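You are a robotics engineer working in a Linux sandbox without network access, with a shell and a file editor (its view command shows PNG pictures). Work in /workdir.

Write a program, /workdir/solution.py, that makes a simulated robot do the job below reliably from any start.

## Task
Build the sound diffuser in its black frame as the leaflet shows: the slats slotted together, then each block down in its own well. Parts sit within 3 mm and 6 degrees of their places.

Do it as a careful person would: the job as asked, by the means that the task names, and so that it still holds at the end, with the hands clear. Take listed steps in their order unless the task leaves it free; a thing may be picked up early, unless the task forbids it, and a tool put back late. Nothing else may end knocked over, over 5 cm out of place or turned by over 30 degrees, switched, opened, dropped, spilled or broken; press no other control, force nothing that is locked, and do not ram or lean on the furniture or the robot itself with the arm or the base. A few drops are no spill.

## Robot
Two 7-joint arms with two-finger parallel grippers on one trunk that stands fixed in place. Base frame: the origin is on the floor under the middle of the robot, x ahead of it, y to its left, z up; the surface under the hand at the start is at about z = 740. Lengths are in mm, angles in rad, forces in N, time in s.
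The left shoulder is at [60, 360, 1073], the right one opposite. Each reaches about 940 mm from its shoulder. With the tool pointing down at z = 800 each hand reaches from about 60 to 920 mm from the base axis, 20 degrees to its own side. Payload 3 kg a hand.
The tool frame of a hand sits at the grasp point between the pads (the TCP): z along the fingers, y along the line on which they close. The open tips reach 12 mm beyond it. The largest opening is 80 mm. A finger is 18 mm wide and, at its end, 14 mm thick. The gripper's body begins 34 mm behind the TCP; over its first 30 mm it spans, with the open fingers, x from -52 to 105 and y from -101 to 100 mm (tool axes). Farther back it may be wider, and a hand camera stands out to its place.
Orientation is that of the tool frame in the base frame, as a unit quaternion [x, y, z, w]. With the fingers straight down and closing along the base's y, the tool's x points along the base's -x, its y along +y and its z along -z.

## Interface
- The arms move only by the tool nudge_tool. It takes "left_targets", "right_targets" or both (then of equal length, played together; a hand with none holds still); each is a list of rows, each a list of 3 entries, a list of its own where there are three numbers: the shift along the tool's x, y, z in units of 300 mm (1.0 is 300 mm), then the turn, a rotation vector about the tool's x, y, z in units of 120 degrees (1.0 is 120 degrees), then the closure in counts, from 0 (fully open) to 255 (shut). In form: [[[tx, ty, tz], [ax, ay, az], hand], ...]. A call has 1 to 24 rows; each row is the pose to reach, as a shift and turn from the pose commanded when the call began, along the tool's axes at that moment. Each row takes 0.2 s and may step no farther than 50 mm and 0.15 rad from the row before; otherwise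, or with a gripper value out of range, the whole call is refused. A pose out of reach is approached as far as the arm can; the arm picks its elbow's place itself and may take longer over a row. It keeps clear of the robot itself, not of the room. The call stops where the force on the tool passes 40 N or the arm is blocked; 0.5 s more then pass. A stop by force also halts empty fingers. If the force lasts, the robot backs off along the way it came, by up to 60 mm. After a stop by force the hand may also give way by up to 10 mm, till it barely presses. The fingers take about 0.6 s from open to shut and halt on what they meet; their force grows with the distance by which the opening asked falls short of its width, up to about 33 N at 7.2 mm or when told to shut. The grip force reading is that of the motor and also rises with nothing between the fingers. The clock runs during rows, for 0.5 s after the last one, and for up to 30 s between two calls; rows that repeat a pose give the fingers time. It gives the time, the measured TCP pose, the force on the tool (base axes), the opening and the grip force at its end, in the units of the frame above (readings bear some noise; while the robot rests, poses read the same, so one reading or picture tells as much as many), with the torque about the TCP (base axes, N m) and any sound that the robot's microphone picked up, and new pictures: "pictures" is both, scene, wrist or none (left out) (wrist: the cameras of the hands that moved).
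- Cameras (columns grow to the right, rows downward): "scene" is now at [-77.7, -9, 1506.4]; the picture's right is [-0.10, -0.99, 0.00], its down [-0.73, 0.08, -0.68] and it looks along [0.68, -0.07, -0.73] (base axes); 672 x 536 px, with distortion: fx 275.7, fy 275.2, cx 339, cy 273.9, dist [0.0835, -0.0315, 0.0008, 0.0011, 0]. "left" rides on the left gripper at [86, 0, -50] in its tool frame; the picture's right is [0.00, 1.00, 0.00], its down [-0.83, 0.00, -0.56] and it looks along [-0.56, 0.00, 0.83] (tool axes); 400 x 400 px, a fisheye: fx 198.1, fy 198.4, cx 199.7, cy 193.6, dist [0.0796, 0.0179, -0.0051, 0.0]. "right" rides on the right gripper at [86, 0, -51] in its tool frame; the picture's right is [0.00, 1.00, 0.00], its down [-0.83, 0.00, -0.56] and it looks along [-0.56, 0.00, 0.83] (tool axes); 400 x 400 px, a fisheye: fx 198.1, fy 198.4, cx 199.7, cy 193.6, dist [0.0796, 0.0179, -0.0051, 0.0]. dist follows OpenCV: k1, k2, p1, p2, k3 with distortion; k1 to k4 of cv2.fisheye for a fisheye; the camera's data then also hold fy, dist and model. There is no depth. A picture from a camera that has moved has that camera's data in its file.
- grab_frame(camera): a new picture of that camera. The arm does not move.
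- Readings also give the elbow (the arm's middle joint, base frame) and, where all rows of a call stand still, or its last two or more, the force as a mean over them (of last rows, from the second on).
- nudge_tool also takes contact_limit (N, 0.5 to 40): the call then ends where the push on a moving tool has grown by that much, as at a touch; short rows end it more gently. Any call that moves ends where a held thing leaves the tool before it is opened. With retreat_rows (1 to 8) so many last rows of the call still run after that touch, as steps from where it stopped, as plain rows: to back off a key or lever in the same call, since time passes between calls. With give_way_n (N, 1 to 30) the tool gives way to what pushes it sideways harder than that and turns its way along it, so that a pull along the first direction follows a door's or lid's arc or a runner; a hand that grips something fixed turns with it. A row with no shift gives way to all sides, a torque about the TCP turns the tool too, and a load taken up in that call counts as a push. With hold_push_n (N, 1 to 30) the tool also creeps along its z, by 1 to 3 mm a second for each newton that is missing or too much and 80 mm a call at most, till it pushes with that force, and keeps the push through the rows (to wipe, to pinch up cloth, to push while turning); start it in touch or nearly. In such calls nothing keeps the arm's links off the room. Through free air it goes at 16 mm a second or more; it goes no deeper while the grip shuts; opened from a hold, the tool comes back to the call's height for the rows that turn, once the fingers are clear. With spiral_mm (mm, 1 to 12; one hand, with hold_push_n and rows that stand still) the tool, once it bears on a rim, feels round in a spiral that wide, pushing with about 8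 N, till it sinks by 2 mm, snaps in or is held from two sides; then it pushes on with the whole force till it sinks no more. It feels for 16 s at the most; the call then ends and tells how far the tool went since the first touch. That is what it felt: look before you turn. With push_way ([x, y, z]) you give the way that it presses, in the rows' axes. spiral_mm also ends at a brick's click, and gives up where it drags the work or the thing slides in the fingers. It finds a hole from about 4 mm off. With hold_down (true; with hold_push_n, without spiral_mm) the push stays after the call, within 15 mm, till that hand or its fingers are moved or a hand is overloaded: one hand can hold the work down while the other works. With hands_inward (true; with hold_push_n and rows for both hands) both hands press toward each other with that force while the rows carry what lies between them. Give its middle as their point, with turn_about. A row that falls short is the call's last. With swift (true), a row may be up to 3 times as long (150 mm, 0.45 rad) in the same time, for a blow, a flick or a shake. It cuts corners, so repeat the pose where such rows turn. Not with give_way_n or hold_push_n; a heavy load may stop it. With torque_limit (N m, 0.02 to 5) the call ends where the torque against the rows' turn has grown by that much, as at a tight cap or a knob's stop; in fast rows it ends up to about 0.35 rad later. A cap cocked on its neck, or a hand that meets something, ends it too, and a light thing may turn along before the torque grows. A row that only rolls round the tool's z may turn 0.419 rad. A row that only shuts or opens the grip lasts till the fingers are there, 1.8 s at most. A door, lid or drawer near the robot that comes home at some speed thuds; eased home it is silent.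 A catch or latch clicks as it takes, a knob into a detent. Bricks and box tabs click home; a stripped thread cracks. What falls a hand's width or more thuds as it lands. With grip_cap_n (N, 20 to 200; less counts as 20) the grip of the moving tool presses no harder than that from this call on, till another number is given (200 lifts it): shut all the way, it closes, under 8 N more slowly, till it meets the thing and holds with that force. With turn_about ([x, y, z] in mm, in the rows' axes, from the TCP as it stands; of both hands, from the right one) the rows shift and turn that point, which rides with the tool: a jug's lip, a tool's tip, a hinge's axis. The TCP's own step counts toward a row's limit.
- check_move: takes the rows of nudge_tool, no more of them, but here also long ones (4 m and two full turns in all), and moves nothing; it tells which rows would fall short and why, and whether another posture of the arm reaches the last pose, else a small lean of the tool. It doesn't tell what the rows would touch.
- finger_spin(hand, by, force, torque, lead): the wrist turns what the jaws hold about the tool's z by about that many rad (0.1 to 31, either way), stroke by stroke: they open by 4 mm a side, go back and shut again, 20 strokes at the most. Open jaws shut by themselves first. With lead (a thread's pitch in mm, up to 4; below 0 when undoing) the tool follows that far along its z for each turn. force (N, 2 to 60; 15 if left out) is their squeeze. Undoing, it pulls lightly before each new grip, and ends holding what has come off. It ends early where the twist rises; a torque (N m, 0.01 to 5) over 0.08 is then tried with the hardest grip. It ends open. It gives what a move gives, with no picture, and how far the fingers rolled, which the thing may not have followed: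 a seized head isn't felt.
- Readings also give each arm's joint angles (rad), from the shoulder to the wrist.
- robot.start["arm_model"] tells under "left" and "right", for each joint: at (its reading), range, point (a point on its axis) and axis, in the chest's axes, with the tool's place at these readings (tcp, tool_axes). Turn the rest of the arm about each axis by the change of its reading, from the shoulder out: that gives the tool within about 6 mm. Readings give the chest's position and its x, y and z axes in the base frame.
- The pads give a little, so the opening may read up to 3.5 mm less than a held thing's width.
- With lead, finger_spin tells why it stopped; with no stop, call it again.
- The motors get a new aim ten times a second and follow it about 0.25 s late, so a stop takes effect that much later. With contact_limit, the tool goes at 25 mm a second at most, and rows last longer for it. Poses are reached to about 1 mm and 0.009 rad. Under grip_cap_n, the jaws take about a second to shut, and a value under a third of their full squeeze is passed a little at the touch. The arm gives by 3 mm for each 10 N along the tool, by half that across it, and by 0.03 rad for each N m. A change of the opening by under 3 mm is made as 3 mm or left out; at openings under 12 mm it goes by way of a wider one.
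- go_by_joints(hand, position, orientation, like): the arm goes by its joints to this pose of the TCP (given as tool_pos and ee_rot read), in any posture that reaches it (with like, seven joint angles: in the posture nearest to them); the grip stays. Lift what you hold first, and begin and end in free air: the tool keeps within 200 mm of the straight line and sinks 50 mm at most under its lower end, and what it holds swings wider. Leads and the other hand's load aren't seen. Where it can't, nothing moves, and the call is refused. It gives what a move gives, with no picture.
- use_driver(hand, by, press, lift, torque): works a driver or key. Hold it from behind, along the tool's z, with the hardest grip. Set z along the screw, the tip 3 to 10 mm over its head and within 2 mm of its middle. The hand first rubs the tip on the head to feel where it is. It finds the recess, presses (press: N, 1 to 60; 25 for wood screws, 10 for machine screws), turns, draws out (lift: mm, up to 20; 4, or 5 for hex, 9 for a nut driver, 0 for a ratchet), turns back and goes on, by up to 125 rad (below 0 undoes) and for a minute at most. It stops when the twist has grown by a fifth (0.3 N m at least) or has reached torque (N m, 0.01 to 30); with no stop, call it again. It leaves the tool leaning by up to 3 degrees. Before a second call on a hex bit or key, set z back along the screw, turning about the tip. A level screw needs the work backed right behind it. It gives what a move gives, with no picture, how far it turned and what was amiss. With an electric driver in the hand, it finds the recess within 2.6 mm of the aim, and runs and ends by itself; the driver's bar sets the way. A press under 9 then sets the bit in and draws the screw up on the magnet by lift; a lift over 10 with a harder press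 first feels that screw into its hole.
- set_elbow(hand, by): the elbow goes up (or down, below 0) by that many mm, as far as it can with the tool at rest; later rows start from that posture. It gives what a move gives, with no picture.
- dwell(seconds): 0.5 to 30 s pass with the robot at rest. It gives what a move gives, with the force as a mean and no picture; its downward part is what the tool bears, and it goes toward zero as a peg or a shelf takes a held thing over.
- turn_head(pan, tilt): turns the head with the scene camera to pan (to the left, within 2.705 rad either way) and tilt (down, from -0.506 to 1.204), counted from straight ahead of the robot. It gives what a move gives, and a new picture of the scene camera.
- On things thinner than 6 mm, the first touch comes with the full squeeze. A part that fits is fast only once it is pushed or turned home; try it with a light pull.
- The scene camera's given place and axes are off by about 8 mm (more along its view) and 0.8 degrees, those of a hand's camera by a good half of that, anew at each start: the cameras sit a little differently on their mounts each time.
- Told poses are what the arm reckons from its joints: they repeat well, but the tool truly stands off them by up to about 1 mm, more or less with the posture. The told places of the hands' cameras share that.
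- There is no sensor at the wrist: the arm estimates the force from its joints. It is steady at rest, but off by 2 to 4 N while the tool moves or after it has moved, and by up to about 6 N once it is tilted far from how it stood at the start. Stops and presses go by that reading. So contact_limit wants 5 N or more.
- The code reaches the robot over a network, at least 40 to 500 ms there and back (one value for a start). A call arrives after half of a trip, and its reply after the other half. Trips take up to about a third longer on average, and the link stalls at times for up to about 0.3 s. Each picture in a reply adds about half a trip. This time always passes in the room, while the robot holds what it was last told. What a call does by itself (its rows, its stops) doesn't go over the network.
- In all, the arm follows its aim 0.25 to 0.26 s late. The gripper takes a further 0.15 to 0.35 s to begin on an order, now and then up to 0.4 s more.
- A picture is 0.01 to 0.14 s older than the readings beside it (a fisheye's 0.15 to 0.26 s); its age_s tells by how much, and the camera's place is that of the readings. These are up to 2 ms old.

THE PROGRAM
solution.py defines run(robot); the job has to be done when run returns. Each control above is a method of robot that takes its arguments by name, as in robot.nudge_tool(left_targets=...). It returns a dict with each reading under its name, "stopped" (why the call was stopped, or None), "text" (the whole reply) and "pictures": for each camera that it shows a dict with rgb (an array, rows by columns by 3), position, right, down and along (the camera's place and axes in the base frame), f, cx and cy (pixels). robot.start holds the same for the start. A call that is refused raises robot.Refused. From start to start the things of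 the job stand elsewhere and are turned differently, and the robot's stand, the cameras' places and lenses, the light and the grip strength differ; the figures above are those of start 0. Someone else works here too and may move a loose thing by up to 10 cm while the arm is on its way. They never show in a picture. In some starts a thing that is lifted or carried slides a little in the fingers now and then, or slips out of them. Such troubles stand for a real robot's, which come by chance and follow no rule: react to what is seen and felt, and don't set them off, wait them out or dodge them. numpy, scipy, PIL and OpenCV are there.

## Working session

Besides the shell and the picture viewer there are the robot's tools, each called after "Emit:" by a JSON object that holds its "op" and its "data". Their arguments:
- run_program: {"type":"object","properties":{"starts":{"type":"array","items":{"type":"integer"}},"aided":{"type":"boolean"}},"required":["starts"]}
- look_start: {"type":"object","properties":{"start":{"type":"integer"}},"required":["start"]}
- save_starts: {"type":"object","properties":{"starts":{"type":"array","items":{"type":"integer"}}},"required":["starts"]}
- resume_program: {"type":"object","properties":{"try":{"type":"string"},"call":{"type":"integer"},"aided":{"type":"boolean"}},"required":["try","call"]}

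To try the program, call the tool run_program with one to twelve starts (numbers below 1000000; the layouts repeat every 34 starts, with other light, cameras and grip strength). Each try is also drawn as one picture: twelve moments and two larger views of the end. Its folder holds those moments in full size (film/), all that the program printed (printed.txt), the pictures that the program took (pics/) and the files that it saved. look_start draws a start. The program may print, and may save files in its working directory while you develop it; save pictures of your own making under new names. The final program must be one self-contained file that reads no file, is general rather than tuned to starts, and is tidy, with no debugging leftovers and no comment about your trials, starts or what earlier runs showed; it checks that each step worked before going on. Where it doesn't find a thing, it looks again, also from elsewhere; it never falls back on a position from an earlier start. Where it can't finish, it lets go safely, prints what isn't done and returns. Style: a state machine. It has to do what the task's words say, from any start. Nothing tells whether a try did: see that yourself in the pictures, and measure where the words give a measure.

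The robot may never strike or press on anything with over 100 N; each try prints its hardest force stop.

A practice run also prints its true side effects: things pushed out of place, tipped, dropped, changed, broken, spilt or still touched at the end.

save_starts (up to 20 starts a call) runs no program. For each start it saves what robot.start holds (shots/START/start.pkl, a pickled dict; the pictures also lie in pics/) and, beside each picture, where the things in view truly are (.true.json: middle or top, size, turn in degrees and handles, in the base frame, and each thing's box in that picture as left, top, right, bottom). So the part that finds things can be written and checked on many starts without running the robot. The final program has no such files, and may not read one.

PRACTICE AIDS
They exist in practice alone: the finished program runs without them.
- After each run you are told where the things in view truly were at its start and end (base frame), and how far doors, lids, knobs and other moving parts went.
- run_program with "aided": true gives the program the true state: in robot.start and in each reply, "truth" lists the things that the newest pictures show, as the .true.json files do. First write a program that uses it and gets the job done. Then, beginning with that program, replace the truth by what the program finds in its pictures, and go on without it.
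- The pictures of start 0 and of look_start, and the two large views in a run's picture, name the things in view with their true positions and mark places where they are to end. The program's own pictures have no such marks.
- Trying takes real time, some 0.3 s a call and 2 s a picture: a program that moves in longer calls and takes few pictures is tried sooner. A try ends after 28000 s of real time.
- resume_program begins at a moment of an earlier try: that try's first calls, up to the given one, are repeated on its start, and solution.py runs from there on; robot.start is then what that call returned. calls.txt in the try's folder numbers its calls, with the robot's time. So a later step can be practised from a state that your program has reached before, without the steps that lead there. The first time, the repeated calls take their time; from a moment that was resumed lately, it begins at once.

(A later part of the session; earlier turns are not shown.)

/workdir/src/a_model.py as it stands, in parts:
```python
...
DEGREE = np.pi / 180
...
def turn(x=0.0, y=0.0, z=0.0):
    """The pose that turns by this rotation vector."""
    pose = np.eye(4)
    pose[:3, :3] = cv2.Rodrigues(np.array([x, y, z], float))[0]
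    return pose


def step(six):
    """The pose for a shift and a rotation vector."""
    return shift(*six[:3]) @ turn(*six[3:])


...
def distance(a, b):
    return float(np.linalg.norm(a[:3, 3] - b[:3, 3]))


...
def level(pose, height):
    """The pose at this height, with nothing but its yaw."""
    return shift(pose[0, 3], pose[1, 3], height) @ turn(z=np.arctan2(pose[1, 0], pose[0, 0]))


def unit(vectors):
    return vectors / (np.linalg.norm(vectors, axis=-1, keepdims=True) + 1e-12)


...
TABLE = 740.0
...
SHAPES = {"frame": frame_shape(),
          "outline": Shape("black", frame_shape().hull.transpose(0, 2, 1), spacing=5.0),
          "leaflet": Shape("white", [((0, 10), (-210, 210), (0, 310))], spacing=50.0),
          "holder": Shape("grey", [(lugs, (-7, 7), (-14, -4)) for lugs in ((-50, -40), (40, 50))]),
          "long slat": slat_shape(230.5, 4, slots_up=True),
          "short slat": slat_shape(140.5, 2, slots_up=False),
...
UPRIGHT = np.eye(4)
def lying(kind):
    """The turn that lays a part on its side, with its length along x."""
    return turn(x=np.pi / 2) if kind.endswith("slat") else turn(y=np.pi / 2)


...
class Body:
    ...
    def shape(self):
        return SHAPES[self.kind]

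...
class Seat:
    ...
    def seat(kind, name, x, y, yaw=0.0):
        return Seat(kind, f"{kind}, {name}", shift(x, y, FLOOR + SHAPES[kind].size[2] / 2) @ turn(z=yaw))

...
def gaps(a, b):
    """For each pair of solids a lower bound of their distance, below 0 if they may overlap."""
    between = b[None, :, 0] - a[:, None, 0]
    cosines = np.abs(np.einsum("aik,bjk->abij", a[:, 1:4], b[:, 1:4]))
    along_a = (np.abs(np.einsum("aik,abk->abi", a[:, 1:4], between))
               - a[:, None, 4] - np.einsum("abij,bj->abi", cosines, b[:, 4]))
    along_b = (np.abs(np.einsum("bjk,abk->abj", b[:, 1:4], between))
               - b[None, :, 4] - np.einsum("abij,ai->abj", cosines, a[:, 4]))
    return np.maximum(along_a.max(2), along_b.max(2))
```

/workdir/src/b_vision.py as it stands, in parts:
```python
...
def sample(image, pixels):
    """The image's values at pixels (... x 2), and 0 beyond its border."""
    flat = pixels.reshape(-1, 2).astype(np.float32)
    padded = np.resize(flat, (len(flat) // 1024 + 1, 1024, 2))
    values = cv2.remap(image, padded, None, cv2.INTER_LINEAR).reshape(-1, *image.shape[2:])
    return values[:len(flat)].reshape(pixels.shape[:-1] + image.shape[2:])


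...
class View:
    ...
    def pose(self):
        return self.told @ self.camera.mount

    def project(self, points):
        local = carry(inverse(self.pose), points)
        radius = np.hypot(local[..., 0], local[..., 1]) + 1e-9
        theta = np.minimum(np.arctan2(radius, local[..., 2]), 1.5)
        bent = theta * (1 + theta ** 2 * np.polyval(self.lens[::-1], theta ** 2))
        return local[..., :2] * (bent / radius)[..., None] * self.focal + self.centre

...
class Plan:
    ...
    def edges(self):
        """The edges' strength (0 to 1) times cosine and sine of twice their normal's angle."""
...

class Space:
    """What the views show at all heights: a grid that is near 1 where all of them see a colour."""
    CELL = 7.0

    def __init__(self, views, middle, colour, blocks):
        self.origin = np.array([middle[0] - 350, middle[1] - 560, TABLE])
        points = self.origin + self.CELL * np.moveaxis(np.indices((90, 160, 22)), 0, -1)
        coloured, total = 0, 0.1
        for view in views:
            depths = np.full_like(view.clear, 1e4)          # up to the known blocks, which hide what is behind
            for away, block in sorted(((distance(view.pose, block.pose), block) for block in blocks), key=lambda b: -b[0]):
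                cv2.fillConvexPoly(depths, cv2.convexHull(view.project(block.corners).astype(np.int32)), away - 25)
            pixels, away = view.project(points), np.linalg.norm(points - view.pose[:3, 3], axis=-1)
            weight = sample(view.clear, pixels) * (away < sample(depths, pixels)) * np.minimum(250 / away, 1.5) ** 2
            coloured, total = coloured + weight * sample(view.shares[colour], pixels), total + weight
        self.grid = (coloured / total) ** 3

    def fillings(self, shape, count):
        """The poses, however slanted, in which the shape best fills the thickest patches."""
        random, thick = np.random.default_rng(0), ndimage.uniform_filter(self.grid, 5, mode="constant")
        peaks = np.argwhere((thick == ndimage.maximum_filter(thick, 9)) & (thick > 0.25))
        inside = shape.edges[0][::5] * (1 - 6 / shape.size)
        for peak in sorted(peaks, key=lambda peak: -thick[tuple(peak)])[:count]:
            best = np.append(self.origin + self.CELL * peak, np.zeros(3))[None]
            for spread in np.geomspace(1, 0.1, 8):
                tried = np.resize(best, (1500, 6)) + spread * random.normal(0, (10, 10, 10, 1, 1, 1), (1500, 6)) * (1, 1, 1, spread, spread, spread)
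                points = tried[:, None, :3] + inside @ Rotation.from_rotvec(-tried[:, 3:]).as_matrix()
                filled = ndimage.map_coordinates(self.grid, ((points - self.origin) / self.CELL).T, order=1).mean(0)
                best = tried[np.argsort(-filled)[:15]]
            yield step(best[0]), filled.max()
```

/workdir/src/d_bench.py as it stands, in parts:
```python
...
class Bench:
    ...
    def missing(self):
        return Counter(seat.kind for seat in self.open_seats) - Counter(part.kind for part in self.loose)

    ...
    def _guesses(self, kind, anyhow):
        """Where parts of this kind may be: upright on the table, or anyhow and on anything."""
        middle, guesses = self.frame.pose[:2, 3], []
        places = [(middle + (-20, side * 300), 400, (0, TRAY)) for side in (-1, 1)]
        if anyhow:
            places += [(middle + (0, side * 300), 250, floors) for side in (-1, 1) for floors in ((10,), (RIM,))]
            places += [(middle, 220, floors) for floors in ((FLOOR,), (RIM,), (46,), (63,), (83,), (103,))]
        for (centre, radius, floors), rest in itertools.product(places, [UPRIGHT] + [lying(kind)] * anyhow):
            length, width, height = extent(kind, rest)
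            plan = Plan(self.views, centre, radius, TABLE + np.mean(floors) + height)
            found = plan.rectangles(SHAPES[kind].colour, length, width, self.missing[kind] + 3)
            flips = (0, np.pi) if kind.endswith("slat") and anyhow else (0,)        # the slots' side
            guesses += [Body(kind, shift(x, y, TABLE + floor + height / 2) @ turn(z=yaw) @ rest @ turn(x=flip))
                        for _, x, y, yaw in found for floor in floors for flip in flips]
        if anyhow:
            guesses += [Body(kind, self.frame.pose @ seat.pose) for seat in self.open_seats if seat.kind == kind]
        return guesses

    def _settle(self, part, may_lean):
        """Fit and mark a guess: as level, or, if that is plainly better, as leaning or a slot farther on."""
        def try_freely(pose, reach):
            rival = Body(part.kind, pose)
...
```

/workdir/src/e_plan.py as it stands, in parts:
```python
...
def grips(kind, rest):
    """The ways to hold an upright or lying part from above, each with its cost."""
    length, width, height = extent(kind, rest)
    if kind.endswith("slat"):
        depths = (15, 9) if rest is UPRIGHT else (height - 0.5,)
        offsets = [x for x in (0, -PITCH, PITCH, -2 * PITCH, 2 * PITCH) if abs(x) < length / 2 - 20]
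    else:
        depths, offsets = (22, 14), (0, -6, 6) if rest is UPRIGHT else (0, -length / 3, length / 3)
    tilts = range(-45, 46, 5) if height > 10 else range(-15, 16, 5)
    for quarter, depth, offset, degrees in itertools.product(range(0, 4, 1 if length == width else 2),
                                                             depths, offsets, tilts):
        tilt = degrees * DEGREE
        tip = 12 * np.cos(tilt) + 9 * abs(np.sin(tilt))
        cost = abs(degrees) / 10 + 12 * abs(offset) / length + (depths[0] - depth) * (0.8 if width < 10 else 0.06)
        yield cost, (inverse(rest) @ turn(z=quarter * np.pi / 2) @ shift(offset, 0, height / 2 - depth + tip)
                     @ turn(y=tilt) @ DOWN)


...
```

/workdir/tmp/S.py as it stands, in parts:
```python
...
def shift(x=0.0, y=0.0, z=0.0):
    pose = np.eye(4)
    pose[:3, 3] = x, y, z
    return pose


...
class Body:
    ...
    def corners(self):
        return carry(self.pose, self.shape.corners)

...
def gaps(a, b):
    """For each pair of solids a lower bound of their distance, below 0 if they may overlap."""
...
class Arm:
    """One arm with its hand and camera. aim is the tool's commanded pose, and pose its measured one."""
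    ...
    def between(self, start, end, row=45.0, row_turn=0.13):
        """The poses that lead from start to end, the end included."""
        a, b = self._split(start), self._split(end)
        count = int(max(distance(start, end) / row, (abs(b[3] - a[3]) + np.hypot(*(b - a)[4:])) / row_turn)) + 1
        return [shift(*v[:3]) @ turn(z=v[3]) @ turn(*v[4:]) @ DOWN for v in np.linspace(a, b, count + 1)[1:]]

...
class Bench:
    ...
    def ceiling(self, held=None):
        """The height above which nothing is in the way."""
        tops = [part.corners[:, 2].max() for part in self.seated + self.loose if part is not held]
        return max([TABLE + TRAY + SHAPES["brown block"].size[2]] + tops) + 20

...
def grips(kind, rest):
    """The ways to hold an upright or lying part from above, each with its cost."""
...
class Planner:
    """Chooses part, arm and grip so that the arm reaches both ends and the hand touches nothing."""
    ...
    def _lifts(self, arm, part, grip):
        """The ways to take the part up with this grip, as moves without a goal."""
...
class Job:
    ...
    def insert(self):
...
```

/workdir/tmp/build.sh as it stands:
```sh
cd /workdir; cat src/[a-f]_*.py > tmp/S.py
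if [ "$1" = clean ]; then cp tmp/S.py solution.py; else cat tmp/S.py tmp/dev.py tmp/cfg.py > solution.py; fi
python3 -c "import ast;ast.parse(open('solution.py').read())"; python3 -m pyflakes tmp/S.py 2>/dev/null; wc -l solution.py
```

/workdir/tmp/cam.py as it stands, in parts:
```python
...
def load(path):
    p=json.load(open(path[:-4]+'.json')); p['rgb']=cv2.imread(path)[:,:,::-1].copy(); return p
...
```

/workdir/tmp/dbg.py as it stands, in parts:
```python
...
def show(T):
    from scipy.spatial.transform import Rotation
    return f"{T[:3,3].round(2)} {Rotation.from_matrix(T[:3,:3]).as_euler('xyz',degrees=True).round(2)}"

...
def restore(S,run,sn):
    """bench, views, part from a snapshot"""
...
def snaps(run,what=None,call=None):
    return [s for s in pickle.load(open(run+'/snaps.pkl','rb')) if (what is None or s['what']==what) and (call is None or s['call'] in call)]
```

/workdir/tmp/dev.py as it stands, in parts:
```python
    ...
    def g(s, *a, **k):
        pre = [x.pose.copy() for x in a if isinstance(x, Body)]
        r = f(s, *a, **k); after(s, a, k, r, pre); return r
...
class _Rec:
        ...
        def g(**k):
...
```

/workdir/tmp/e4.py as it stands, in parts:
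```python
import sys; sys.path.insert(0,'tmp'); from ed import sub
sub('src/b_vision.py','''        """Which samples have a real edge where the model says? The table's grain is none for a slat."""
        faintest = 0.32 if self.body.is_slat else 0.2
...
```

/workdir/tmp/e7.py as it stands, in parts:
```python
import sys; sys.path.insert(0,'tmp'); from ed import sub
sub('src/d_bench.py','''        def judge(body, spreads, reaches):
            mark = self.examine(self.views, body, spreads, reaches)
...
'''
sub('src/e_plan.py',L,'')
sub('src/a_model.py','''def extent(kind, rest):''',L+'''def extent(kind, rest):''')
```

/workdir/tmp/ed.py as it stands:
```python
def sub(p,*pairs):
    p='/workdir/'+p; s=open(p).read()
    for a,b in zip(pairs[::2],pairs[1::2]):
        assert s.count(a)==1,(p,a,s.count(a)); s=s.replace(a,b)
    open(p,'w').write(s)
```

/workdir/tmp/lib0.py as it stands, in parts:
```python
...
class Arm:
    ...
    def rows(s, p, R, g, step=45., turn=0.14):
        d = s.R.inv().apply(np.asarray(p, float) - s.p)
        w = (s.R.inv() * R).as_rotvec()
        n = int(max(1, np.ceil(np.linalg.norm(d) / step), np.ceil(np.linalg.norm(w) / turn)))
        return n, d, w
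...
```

View /workdir/tmp/t.png

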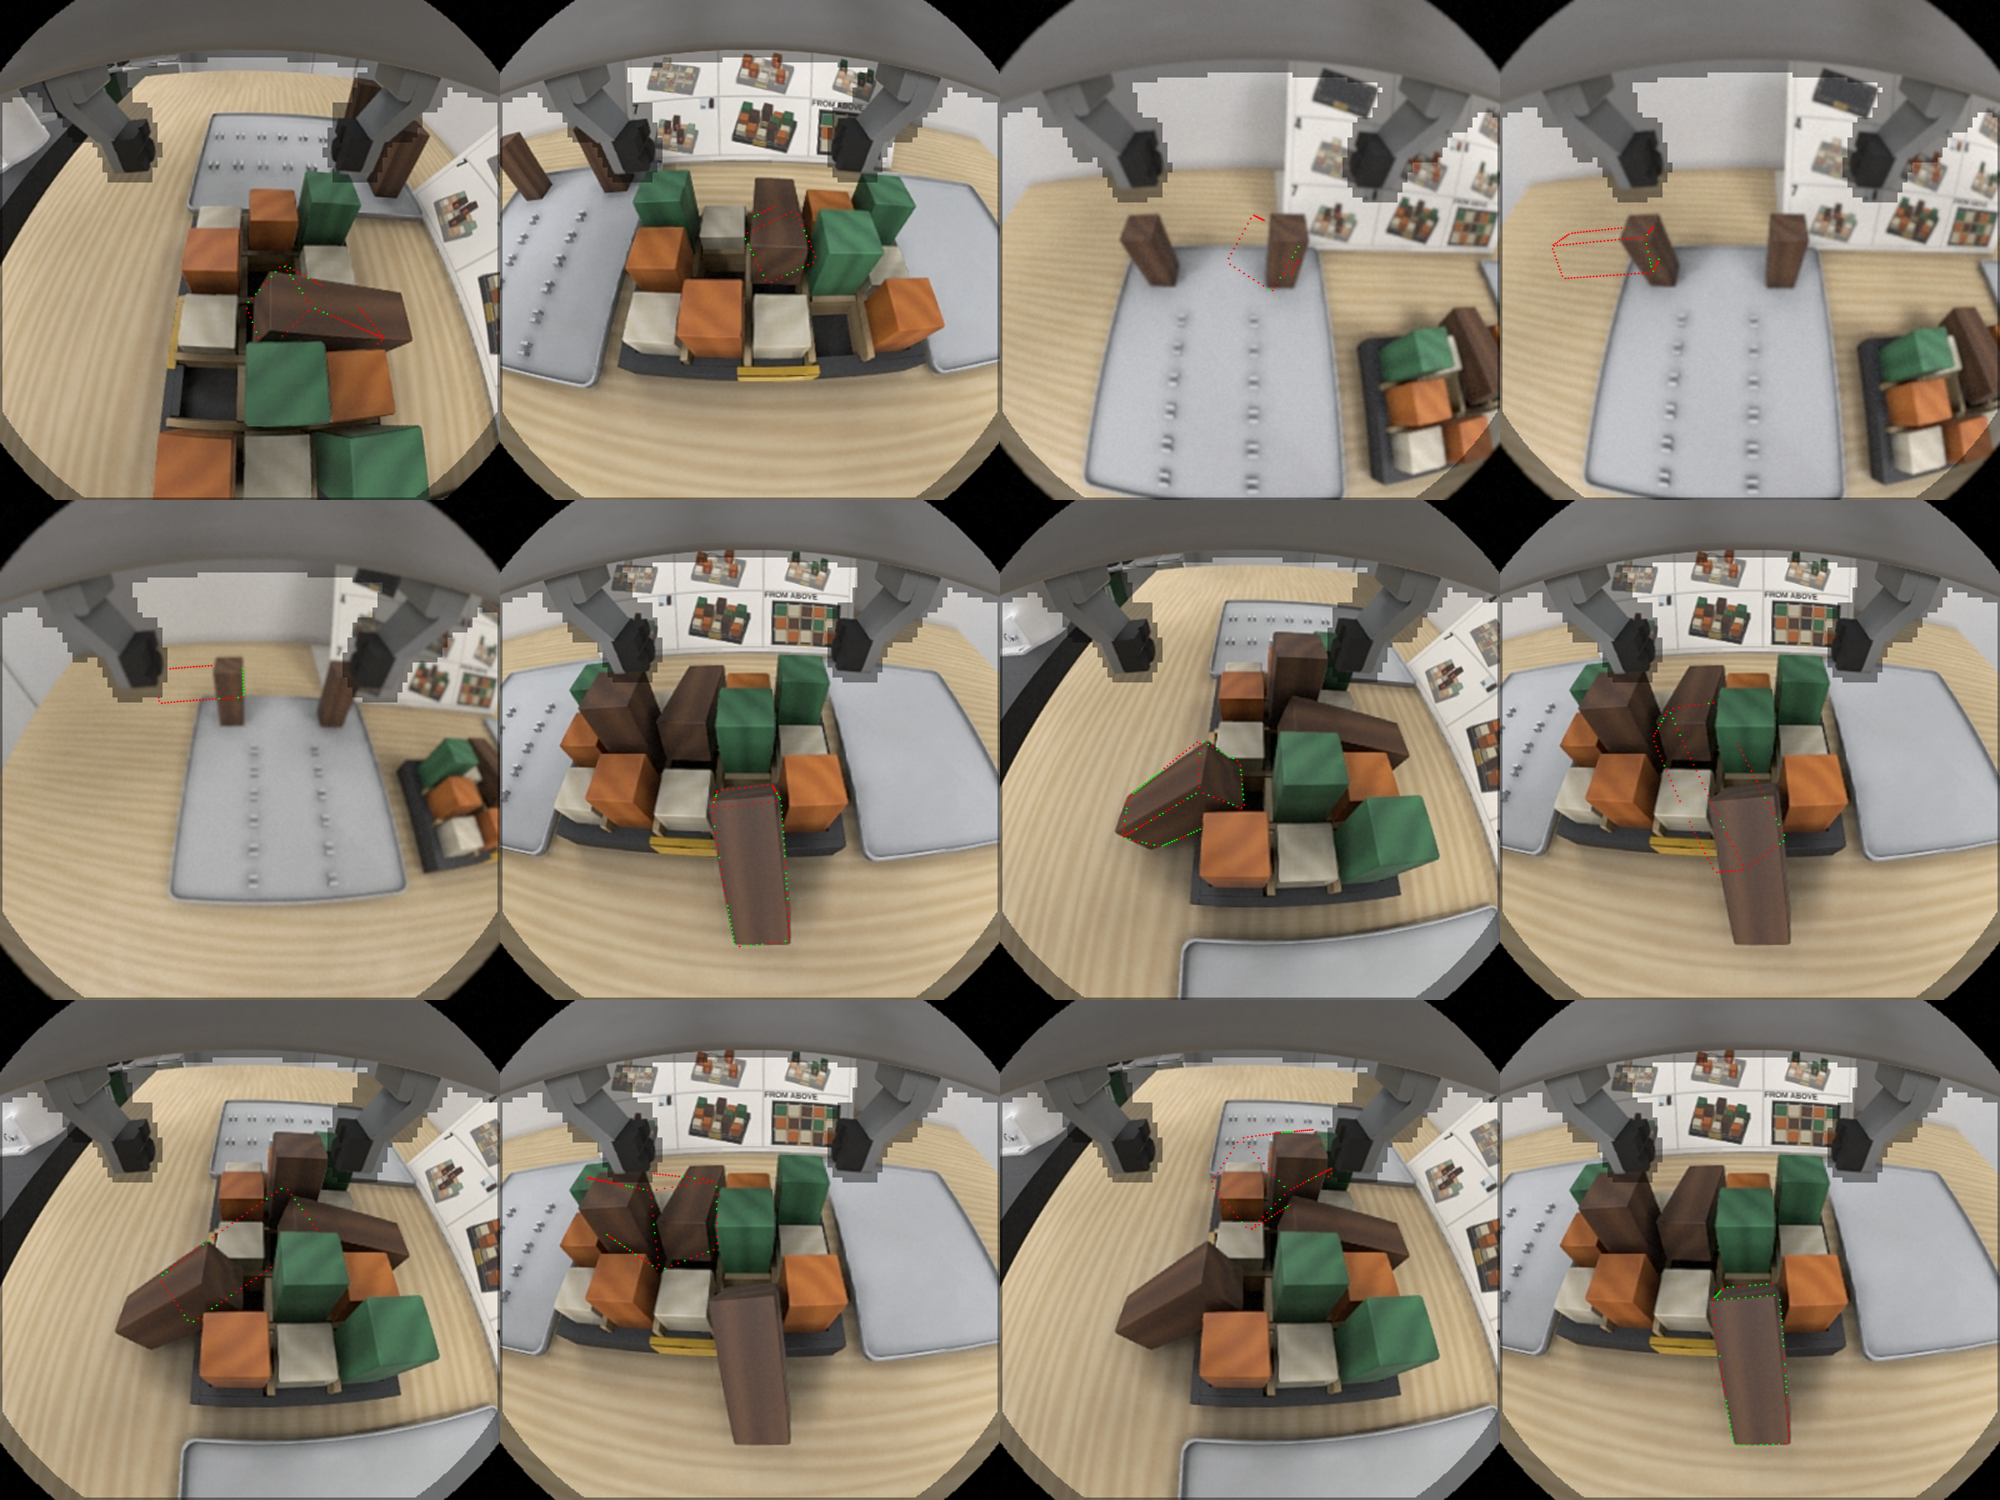

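```bash
cd /workdir && cat > tmp/t38.py <<'EOF'
import sys; sys.path.insert(0,'/workdir/tmp')
from dbg import *
import S
from scipy.spatial.transform import Rotation
run='runs/027_start92'; sn=[s for s in snaps(run) if s['what']=='parts' and s['call']<=514][-1]; b,V,_=restore(S,run,sn); b.views=V
T=S.shift(517.42,-90.39,787.48); T[:3,:3]=Rotation.from_euler('xyz',[-17.7,50.53,-13.76],degrees=True).as_matrix(); g=S.Body('brown block',T)
print([(o.kind,S.gaps(g.solids,o.solids).min().round(1)) for o in b.bodies if S.gaps(g.solids,o.solids).min()<3], g.corners[:,2].min(), b.missing)
b.loose.append(g)
EOF
python3 tmp/t38.py; cat tmp/t14.py tmp/t30.py
```

```text
[('frame', np.float64(-21.3)), ('short slat', np.float64(-0.1)), ('orange block', np.float64(-6.1))] 737.3476863784826 Counter({'brown block': 1})
# re-plan offline from the last snapshot of a run
import sys; sys.path.insert(0,'/workdir/tmp')
from dbg import *
import S
run=glob.glob('runs/'+sys.argv[1])[0]; call=int(sys.argv[2])
sn=[s for s in snaps(run) if s['what'] in('parts','judge') and s['call']<=call][-1]; b,V,_=restore(S,run,sn); b.views=V
if sn['what']=='judge': b.guesses=[S.Body(k,p) for k,p in sn['extra']]; b.judge_guess()
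else: b.find_parts(True)
class Rob: Refused=KeyError
r=Rob(); r.start=pickle.load(open(run+'/calls.pkl','rb'))[0]
arms=[S.Arm(r,'left'),S.Arm(r,'right')]; P=S.Planner(b,arms,lambda m:True); t=time.time()
print([(p.kind,show(p.pose)) for p in b.loose if p.kind==b.open_seats[0].kind])
m=P.next_move(); print(time.time()-t, m and (m.arm.name,m.part.kind,show(m.take),show(m.goal),m.cost,m.opening,m.slant,m.onward is not None))
import sys; sys.argv=['',sys.argv[1],sys.argv[2]]
src=open('/workdir/tmp/t14.py').read().split('m=P.next_move')[0]; exec(src)
P.ceiling=b.ceiling()
for part in [p for p in b.loose if not p.is_upright]:
  print(part.kind, show(part.pose))
  for rest in (S.UPRIGHT, S.lying(part.kind)):
    L=[(c+l.cost,a.name,show(l.take),l.slant,len(l.blockers)) for c,g in S.grips(part.kind,rest) for a in arms for l in P._lifts(a,part,g)]
    print(len(L), sorted(L)[:4])
```

```bash
cd /workdir && python3 - <<'EOF'
import sys; sys.path.insert(0,'tmp')
from ed import sub
sub('src/a_model.py','''    return np.maximum(along_a.max(2), along_b.max(2))
''','''    found = np.maximum(along_a.max(2), along_b.max(2))
    i, j = np.nonzero(found < 3)
    if len(i):                      # slanted boxes may be farthest apart across an edge of each
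        ways = unit(np.cross(a[i, 1:4, None], b[j, None, 1:4]).reshape(-1, 9, 3) + 1e-6)
        spans = sum((np.abs(ways @ rows[:, 1:4].transpose(0, 2, 1)) * rows[:, None, 4]).sum(2) for rows in (a[i], b[j]))
        found[i, j] = np.maximum(found[i, j], (np.abs((ways * between[i, j, None]).sum(2)) - spans).max(1))
    return found
''')
EOF
sh tmp/build.sh; cat >> tmp/t38.py <<'EOF'
class Rob: Refused=KeyError
r=Rob(); r.start=pickle.load(open(run+'/calls.pkl','rb'))[0]
arms=[S.Arm(r,'left'),S.Arm(r,'right')]; P=S.Planner(b,arms,lambda m:True); t=time.time()
P.ceiling=b.ceiling()
for part in b.loose:
  print(part.kind, show(part.pose), part.is_upright)
  for rest in (S.UPRIGHT, S.lying(part.kind)):
    L=[(round(c+l.cost,1),a.name,show(l.take),l.slant,len(l.blockers)) for c,g in S.grips(part.kind,rest) for a in arms for l in P._lifts(a,part,g)]
    print(len(L), sorted(L)[:4],time.time()-t)
EOF
python3 tmp/t38.py
```

```text
1940 solution.py
[('frame', np.float64(1.3)), ('short slat', np.float64(-0.1)), ('orange block', np.float64(0.4))] 737.3476863784826 Counter({'brown block': 1})
brown block [653.16 -39.47 800.19] [  12.99   76.9  -169.44] False
0 [] 5.537020444869995
0 [] 16.42508292198181
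brown block [517.42 -90.39 787.48] [-17.7   50.53 -13.76] False
0 [] 32.32770538330078
814 [(np.float64(0.9), 'right', '[511.41 -88.92 795.  ] [-166.77   32.41 -172.74]', np.float64(0.0), 0), (np.float64(0.9), 'right', '[511.41 -88.92 795.  ] [-166.77   32.41 -172.74]', np.float64(0.0), 0), (np.float64(0.9), 'right', '[511.41 -88.92 795.  ] [166.77 -32.41   7.26]', np.float64(0.0), 0), (np.float64(0.9), 'right', '[511.41 -88.92 795.  ] [166.77 -32.41   7.26]', np.float64(0.0), 0)] 39.2315788269043
```

```bash
cd /workdir && python3 - <<'EOF'
import sys; sys.path.insert(0,'tmp')
from ed import sub
sub('src/e_plan.py','''        depths, offsets = (22, 14), (0, -6, 6) if rest is UPRIGHT else (0, -length / 3, length / 3)
''','''        depths, offsets = (22, 14), np.multiply((0, -1, 1), 6 if rest is UPRIGHT else max(length / 3, length / 2 - 11))
''')
s=open('src/b_vision.py').read(); s=s[:s.index('\nclass Space')]
s+='''
class Space:
    """What the views show at all heights: a grid that is near 1 where all of them see a colour."""
    CELL = 7.0

    def __init__(self, views, middle, colour, blocks):
        self.origin = np.array([middle[0] - 350, middle[1] - 560, TABLE])
        points = self.origin + self.CELL * np.moveaxis(np.indices((90, 160, 22)), 0, -1)
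        coloured, total = 0, 0.1
        for view in views:
            depths = np.full_like(view.clear, 1e4)      # up to the known blocks, which hide what lies behind
            for block in sorted(blocks, key=lambda block: -distance(view.pose, block.pose)):
                outline = cv2.convexHull(view.project(block.corners).astype(np.int32))
                cv2.fillConvexPoly(depths, outline, distance(view.pose, block.pose) - 25)
            pixels, away = view.project(points), np.linalg.norm(points - view.pose[:3, 3], axis=-1)
            weight = sample(view.clear, pixels) * (away < sample(depths, pixels)) * np.minimum(250 / away, 1.5) ** 2
            coloured, total = coloured + weight * sample(view.shares[colour], pixels), total + weight
        self.grid = (coloured / total) ** 3

    def slanted_poses(self, shape, count):
        """The poses in which the shape best fills the thickest patches, unless they are about level."""
        random, thickness = np.random.default_rng(0), ndimage.uniform_filter(self.grid, 5, mode="constant")
        peaks = np.argwhere((thickness == ndimage.maximum_filter(thickness, 9)) & (thickness > 0.25))
        inside = shape.edges[0][::5] * (1 - 6 / shape.size)
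        for peak in sorted(peaks, key=lambda peak: -thickness[tuple(peak)])[:count]:
            best = np.append(self.origin + self.CELL * peak, np.zeros(3))
            for spread in np.geomspace(1, 0.1, 8):
                tried = random.normal(np.resize(best, (1500, 6)), np.repeat([10 * spread, spread ** 2], 3))
                points = tried[:, None, :3] + inside @ Rotation.from_rotvec(-tried[:, 3:]).as_matrix()
                filled = ndimage.map_coordinates(self.grid, (points - self.origin).T / self.CELL, order=1).mean(0)
                best = tried[np.argsort(-filled)[:15]]
            poses = [step(best[0]) @ turn(z=roll * DEGREE) for roll in (0, -30, 30) if filled.max() > 0.4]
            yield from (pose for pose in poses if np.abs(pose[2, :3]).max() < np.cos(15 * DEGREE))

'''
open('src/b_vision.py','w').write(s)
sub('src/d_bench.py','''            guesses += [Body(kind, self.frame.pose @ seat.pose) for seat in self.open_seats if seat.kind == kind]
''','''            guesses += [Body(kind, self.frame.pose @ seat.pose) for seat in self.open_seats if seat.kind == kind]
        if anyhow and kind.endswith("block"):
            blocks = [part for part in self.seated + self.loose if not part.is_slat]
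            space = Space(self.views, middle, SHAPES[kind].colour, blocks)
            guesses += [Body(kind, pose) for pose in space.slanted_poses(SHAPES[kind], self.missing[kind] + 2)]
''')
EOF
sh tmp/build.sh; python3 tmp/t38.py; python3 tmp/t21.py 027_start92:500 027_start92:422; sh tmp/b.sh 027_start94 027_start95 027_start103 027_start93 027_start96
```

```text
1946 solution.py
[('frame', np.float64(1.3)), ('short slat', np.float64(-0.1)), ('orange block', np.float64(0.4))] 737.3476863784826 Counter({'brown block': 1})
brown block [653.16 -39.47 800.19] [  12.99   76.9  -169.44] False
0 [] 7.199735164642334
52 [(np.float64(5.7), 'right', '[697.38 -40.73 807.58] [177.    12.76  -2.77]', np.float64(0.0), 0), (np.float64(5.7), 'right', '[697.38 -40.73 807.58] [177.    12.76  -2.77]', np.float64(0.0), 0), (np.float64(6.7), 'right', '[695.76 -41.03 800.51] [176.93  17.75  -3.05]', np.float64(0.0), 0), (np.float64(6.7), 'right', '[695.76 -41.03 800.51] [176.93  17.75  -3.05]', np.float64(0.0), 0)] 21.597869873046875
brown block [517.42 -90.39 787.48] [-17.7   50.53 -13.76] False
0 [] 41.360143184661865
788 [(np.float64(0.9), 'right', '[511.41 -88.92 795.  ] [-166.77   32.41 -172.74]', np.float64(0.0), 0), (np.float64(0.9), 'right', '[511.41 -88.92 795.  ] [-166.77   32.41 -172.74]', np.float64(0.0), 0), (np.float64(0.9), 'right', '[511.41 -88.92 795.  ] [166.77 -32.41   7.26]', np.float64(0.0), 0), (np.float64(0.9), 'right', '[511.41 -88.92 795.  ] [166.77 -32.41   7.26]', np.float64(0.0), 0)] 49.97769594192505
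027_start92:500 {'brown block': 1} 17s
    brown block [517.45 -90.35 787.54] [ 17.47 -50.58 166.44] 0.74
    brown block [517.46 -90.35 787.52] [ 17.55 -50.56 166.32] 0.72
    brown block [518.69 -86.   782.68] [ -15.    -50.76 -152.54] 0.44
027_start92:422 {'brown block': 1} 16s
    brown block [652.18 -40.14 800.91] [  13.11   76.91 -169.56] 0.79
    brown block [652.18 -40.15 800.93] [  13.07   76.9  -169.61] 0.79
    brown block [652.2  -40.15 800.93] [-166.82   76.93 -169.5 ] 0.78
  -> [('brown block', '[652.11 -40.13 800.81] [  12.99   76.88 -169.72]', np.float64(0.86))]
runs/027_start94
 f.89 f.27 f.27 SURVEY f.72 miss{}
#155 R white r 2 c 5 l-0 y0: e.84 DROP [636.0, -151.9, 912.3] 
 #160 !!! slipped SURVEY f.8 miss{white: 1} J0.87+white block [ 598.6 -182.5 772.4][-0.2 13.1 89.2] 0.87
#193 R white r 3 c 1 l-0 y180: e.84 DROP [613.8, 49.5, 911.6] 
 #198 !!! slipped SURVEY f.86 miss{white: 1} J0.86+white block [656.5 193.9 767.8][-92.3 66.6 73.5] 0.86
#217 R white r 3 c 1 l-0 y0: e.86 DROP [616.5, 48.5, 912.8] 
 #223 !!! slipped SURVEY f.74 miss{white: 1} J0.93+white block [612.2 3.9 785.5][ 1.1 -58.8 -1. ] 0.93
#241 L aside white l-25 y180: e.87 
 #243 !!! the fingers have missed the white block SURVEY f.76 miss{white: 1} J0.94+white block [612.1 3.1 785.2][178.5 58.6 178.7] 0.94
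#263 L aside white l-25 y180: e.83 
 #265 !!! the fingers have missed the white block SURVEY f.75 miss{white: 1} J0.95+white block [612. 2. 785.1][179. 57.9 179.5] 0.95
#285 L aside white l-20 y180 o6: e.72 
 #287 !!! the fingers have missed the white block SURVEY f.77 miss{white: 1} J0.91+white block [611.9 2.3 785.8][ 2.7 -58. -2. ] 0.91
#307 L aside white l-20 y180 o6: e.79 g.81 e.31 
 #319 !!! the white block is not where it was set down SURVEY f.76 miss{}
#349 R aside white l-45 y180 o6: e.8 g.74(3,-2,-0deg) e.6
#536 L brn r 3 c 4 l-15 y0: e.93 g.81 f.82 g.90 f.73 end[ 0.3 -0.4 0. ] f.74 e.75 INSPECT f.74 e.76 e.91 e.73 e.82 e.67 e.79 e.81 e.69 e.8 e.8 e.88 e.73 e.8 e.66
runs/027_start95
 f.84 SURVEY f.78 miss{}
 #27 !!! slipped SURVEY f.8 miss{brown: 1} J0.1- SURVEY f.88 miss{brown: 1}
#186 R white r 2 c 5 l-0 y0: e.85 DROP [654.8, -467.5, 865.2] 
 #191 !!! slipped SURVEY f.78 miss{white: 1, brown: 1} J0.93+white block [ 656.1 -467.5 761.2][ 94. 90. -92.5] 0.93 SURVEY f.84 miss{brown: 1}
#256 R aside orange l-0 y0: e.92 g.81 e.92
#268 R aside orange l-0 y0: e.92 g.75 e.92
#280 R aside white l-45 y-90 o6: e.89 g.74 e.68
#440 L brn r 2 c 2 l-40 y0: e.93 g.89 f.85 g.79 f.71 end[ 0.3 -1. 1. ] f.78 e.82 
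 #456 !!! no way is seen to place a brown block SURVEY f.79 miss{brown: 1} SURVEY f.77 miss{brown: 1} 
 #481 !!! no way is seen to place a brown block
runs/027_start103
 f.85 f.3 f.21 SURVEY f.74 miss{}
#142 R white r 1 c 2 l-0 y0: e.86 DROP [606.5, -277.5, 911.8] 
 #147 !!! slipped SURVEY f.8 miss{white: 1} J0.92+white block [ 588.6 -344.3 764.9][-0.3 -1.2 -0.3] 0.92
#166 R white r 1 c 2 l-0 y180: e.76 DROP [441.2, -293.8, 864.7] 
 #171 !!! slipped SURVEY f.75 miss{white: 1} J0.77+white block [ 437. -289.3 757.3][-24.2 90. 141.7] 0.80
#223 R white r 3 c 1 l-0 y0: e.88 DROP [563.7, -49.1, 912.8] 
 #228 !!! slipped SURVEY f.72 miss{white: 1} J0.9+white block [565.1 -95.9 793.4][-178.7 48.7 -88.7] 0.91
#247 L aside white l-20 y-90: e.84 g.71 e.88
#277 R aside white l-45 y90 o6: e.84 g.76 e.27 
 #292 !!! the white block is not where it was set down SURVEY f.74 miss{white: 1} J0.88+white block [ 391.6 -285.6 760.3][-0.6 -0.2 -0.9] 0.89
#470 L brn r 3 c 4 l-5 y0: e.93 g.85 f.83 g.91 f.73 end[0.9 0.2 0.5] f.76 e.84 INSPECT f.69 e.67 e.91 e.7 e.82 e.69 e.76 e.86 e.75 e.81 e.86 e.76 e.73 e.68 e.57
runs/027_start93
 f.87 f.3 SURVEY f.75 miss{}
#139 R white r 1 c 2 l-0 y90: e.89 
 #143 !!! the fingers have missed the white block SURVEY f.75 miss{white: 1} J0.93+white block [ 602.6 -333.5 764.5][-0. 0. 77.3] 0.93
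#226 R orange r 1 c 4 l-0 y0: e.92 DROP [704.8, -85.8, 932.1] 
 #231 !!! slipped SURVEY f.81 miss{orange: 1} J0.87+orange block [ 749.8 -185.3 773.7][-36.2 -0.5 -1.3] 0.87
#304 R orange r 3 c 5 l-0 y0: e.92 DROP [614.8, -129.0, 931.7] 
 #309 !!! slipped SURVEY f.8 miss{orange: 1} J0.86+orange block [ 681.8 -259. 762. ][173.7 90. -12.4] 0.86
#326 R aside orange l-85 y180 o18: e.92 g.68 e.76
#338 R aside orange l-40 y90 o6: e.89 g.83 e.76
#414 L brn r 1 c 3 l-0 y0: e.93 DROP [453.4, 50.0, 882.9] 
 #420 !!! slipped SURVEY f.74 miss{brown: 1} J0.95+brown block [497.6 38.8 757.5][ 1.6 89.3 168.2] 0.96
#439 R aside brn l-40 y180 o6: e.89 g.90 e.92
#454 L brn r 1 c 3 l-0 y-90: e.93 
 #462 !!! slipped SURVEY f.75 miss{brown: 1} J0.95+brown block [414.9 20.8 790.7][-0.4 0.1 -0.2] 0.95
#512 L brn r 3 c 4 l-10 y0: e.93 g.85 f.82 g.91 f.75 end[ 0.3 -0.2 0.2] f.77 e.82 INSPECT f.74 e.81 e.9 e.71 e.83 e.71 e.85 e.86 e.75 e.87 e.85 e.71 e.8 e.86 e.76
runs/027_start96
 f.93 SURVEY f.77 miss{}
#156 R white r 2 c 5 l-0 y0: e.83 DROP [577.3, -95.5, 911.7] 
 #161 !!! slipped SURVEY f.85 miss{white: 1} J0.94+white block [ 553.1 -160. 769.5][20.7 -0.3 -0.7] 0.94
#227 R orange r 1 c 4 l-0 y180: e.64 DROP [655.1, -35.0, 931.9] 
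 #232 !!! slipped SURVEY f.82 miss{orange: 1} J0.94+orange block [747.5 -54.1 770.2][-0.1 -0. 69.4] 0.94
#251 R orange r 1 c 4 l-0 y0: e.91 DROP [654.6, -34.8, 923.8] 
 #256 !!! slipped SURVEY f.71 miss{orange: 1} J0.95+orange block [651.1 -49.3 816.4][ 0. -0.1 -0. ] 0.95
#273 R aside orange l-0 y0: e.88 g.73 e.92
#382 R green r 2 c 4 l-0 y0: e.92 
 #387 !!! slipped SURVEY f.77 miss{green: 1} J0.95+green block [ 792.6 -221.2 768.5][-47.1 80.7 -2.9] 0.95
#404 R aside green l-90 y0 o9: e.86 g.87 e.82
#417 R aside green l-40 y90 o6: e.81 g.90 e.91
#480 L brn r 3 c 4 l-0 y0: e.93 g.90 f.85 g.85 f.69 end[ 0.6 -0.6 0. ] f.75 e.83 INSPECT f.75 e.69 e.9 e.79 e.72 e.79 e.87 e.82 e.7 e.88 e.92 e.84 e.81 e.81 e.75
```

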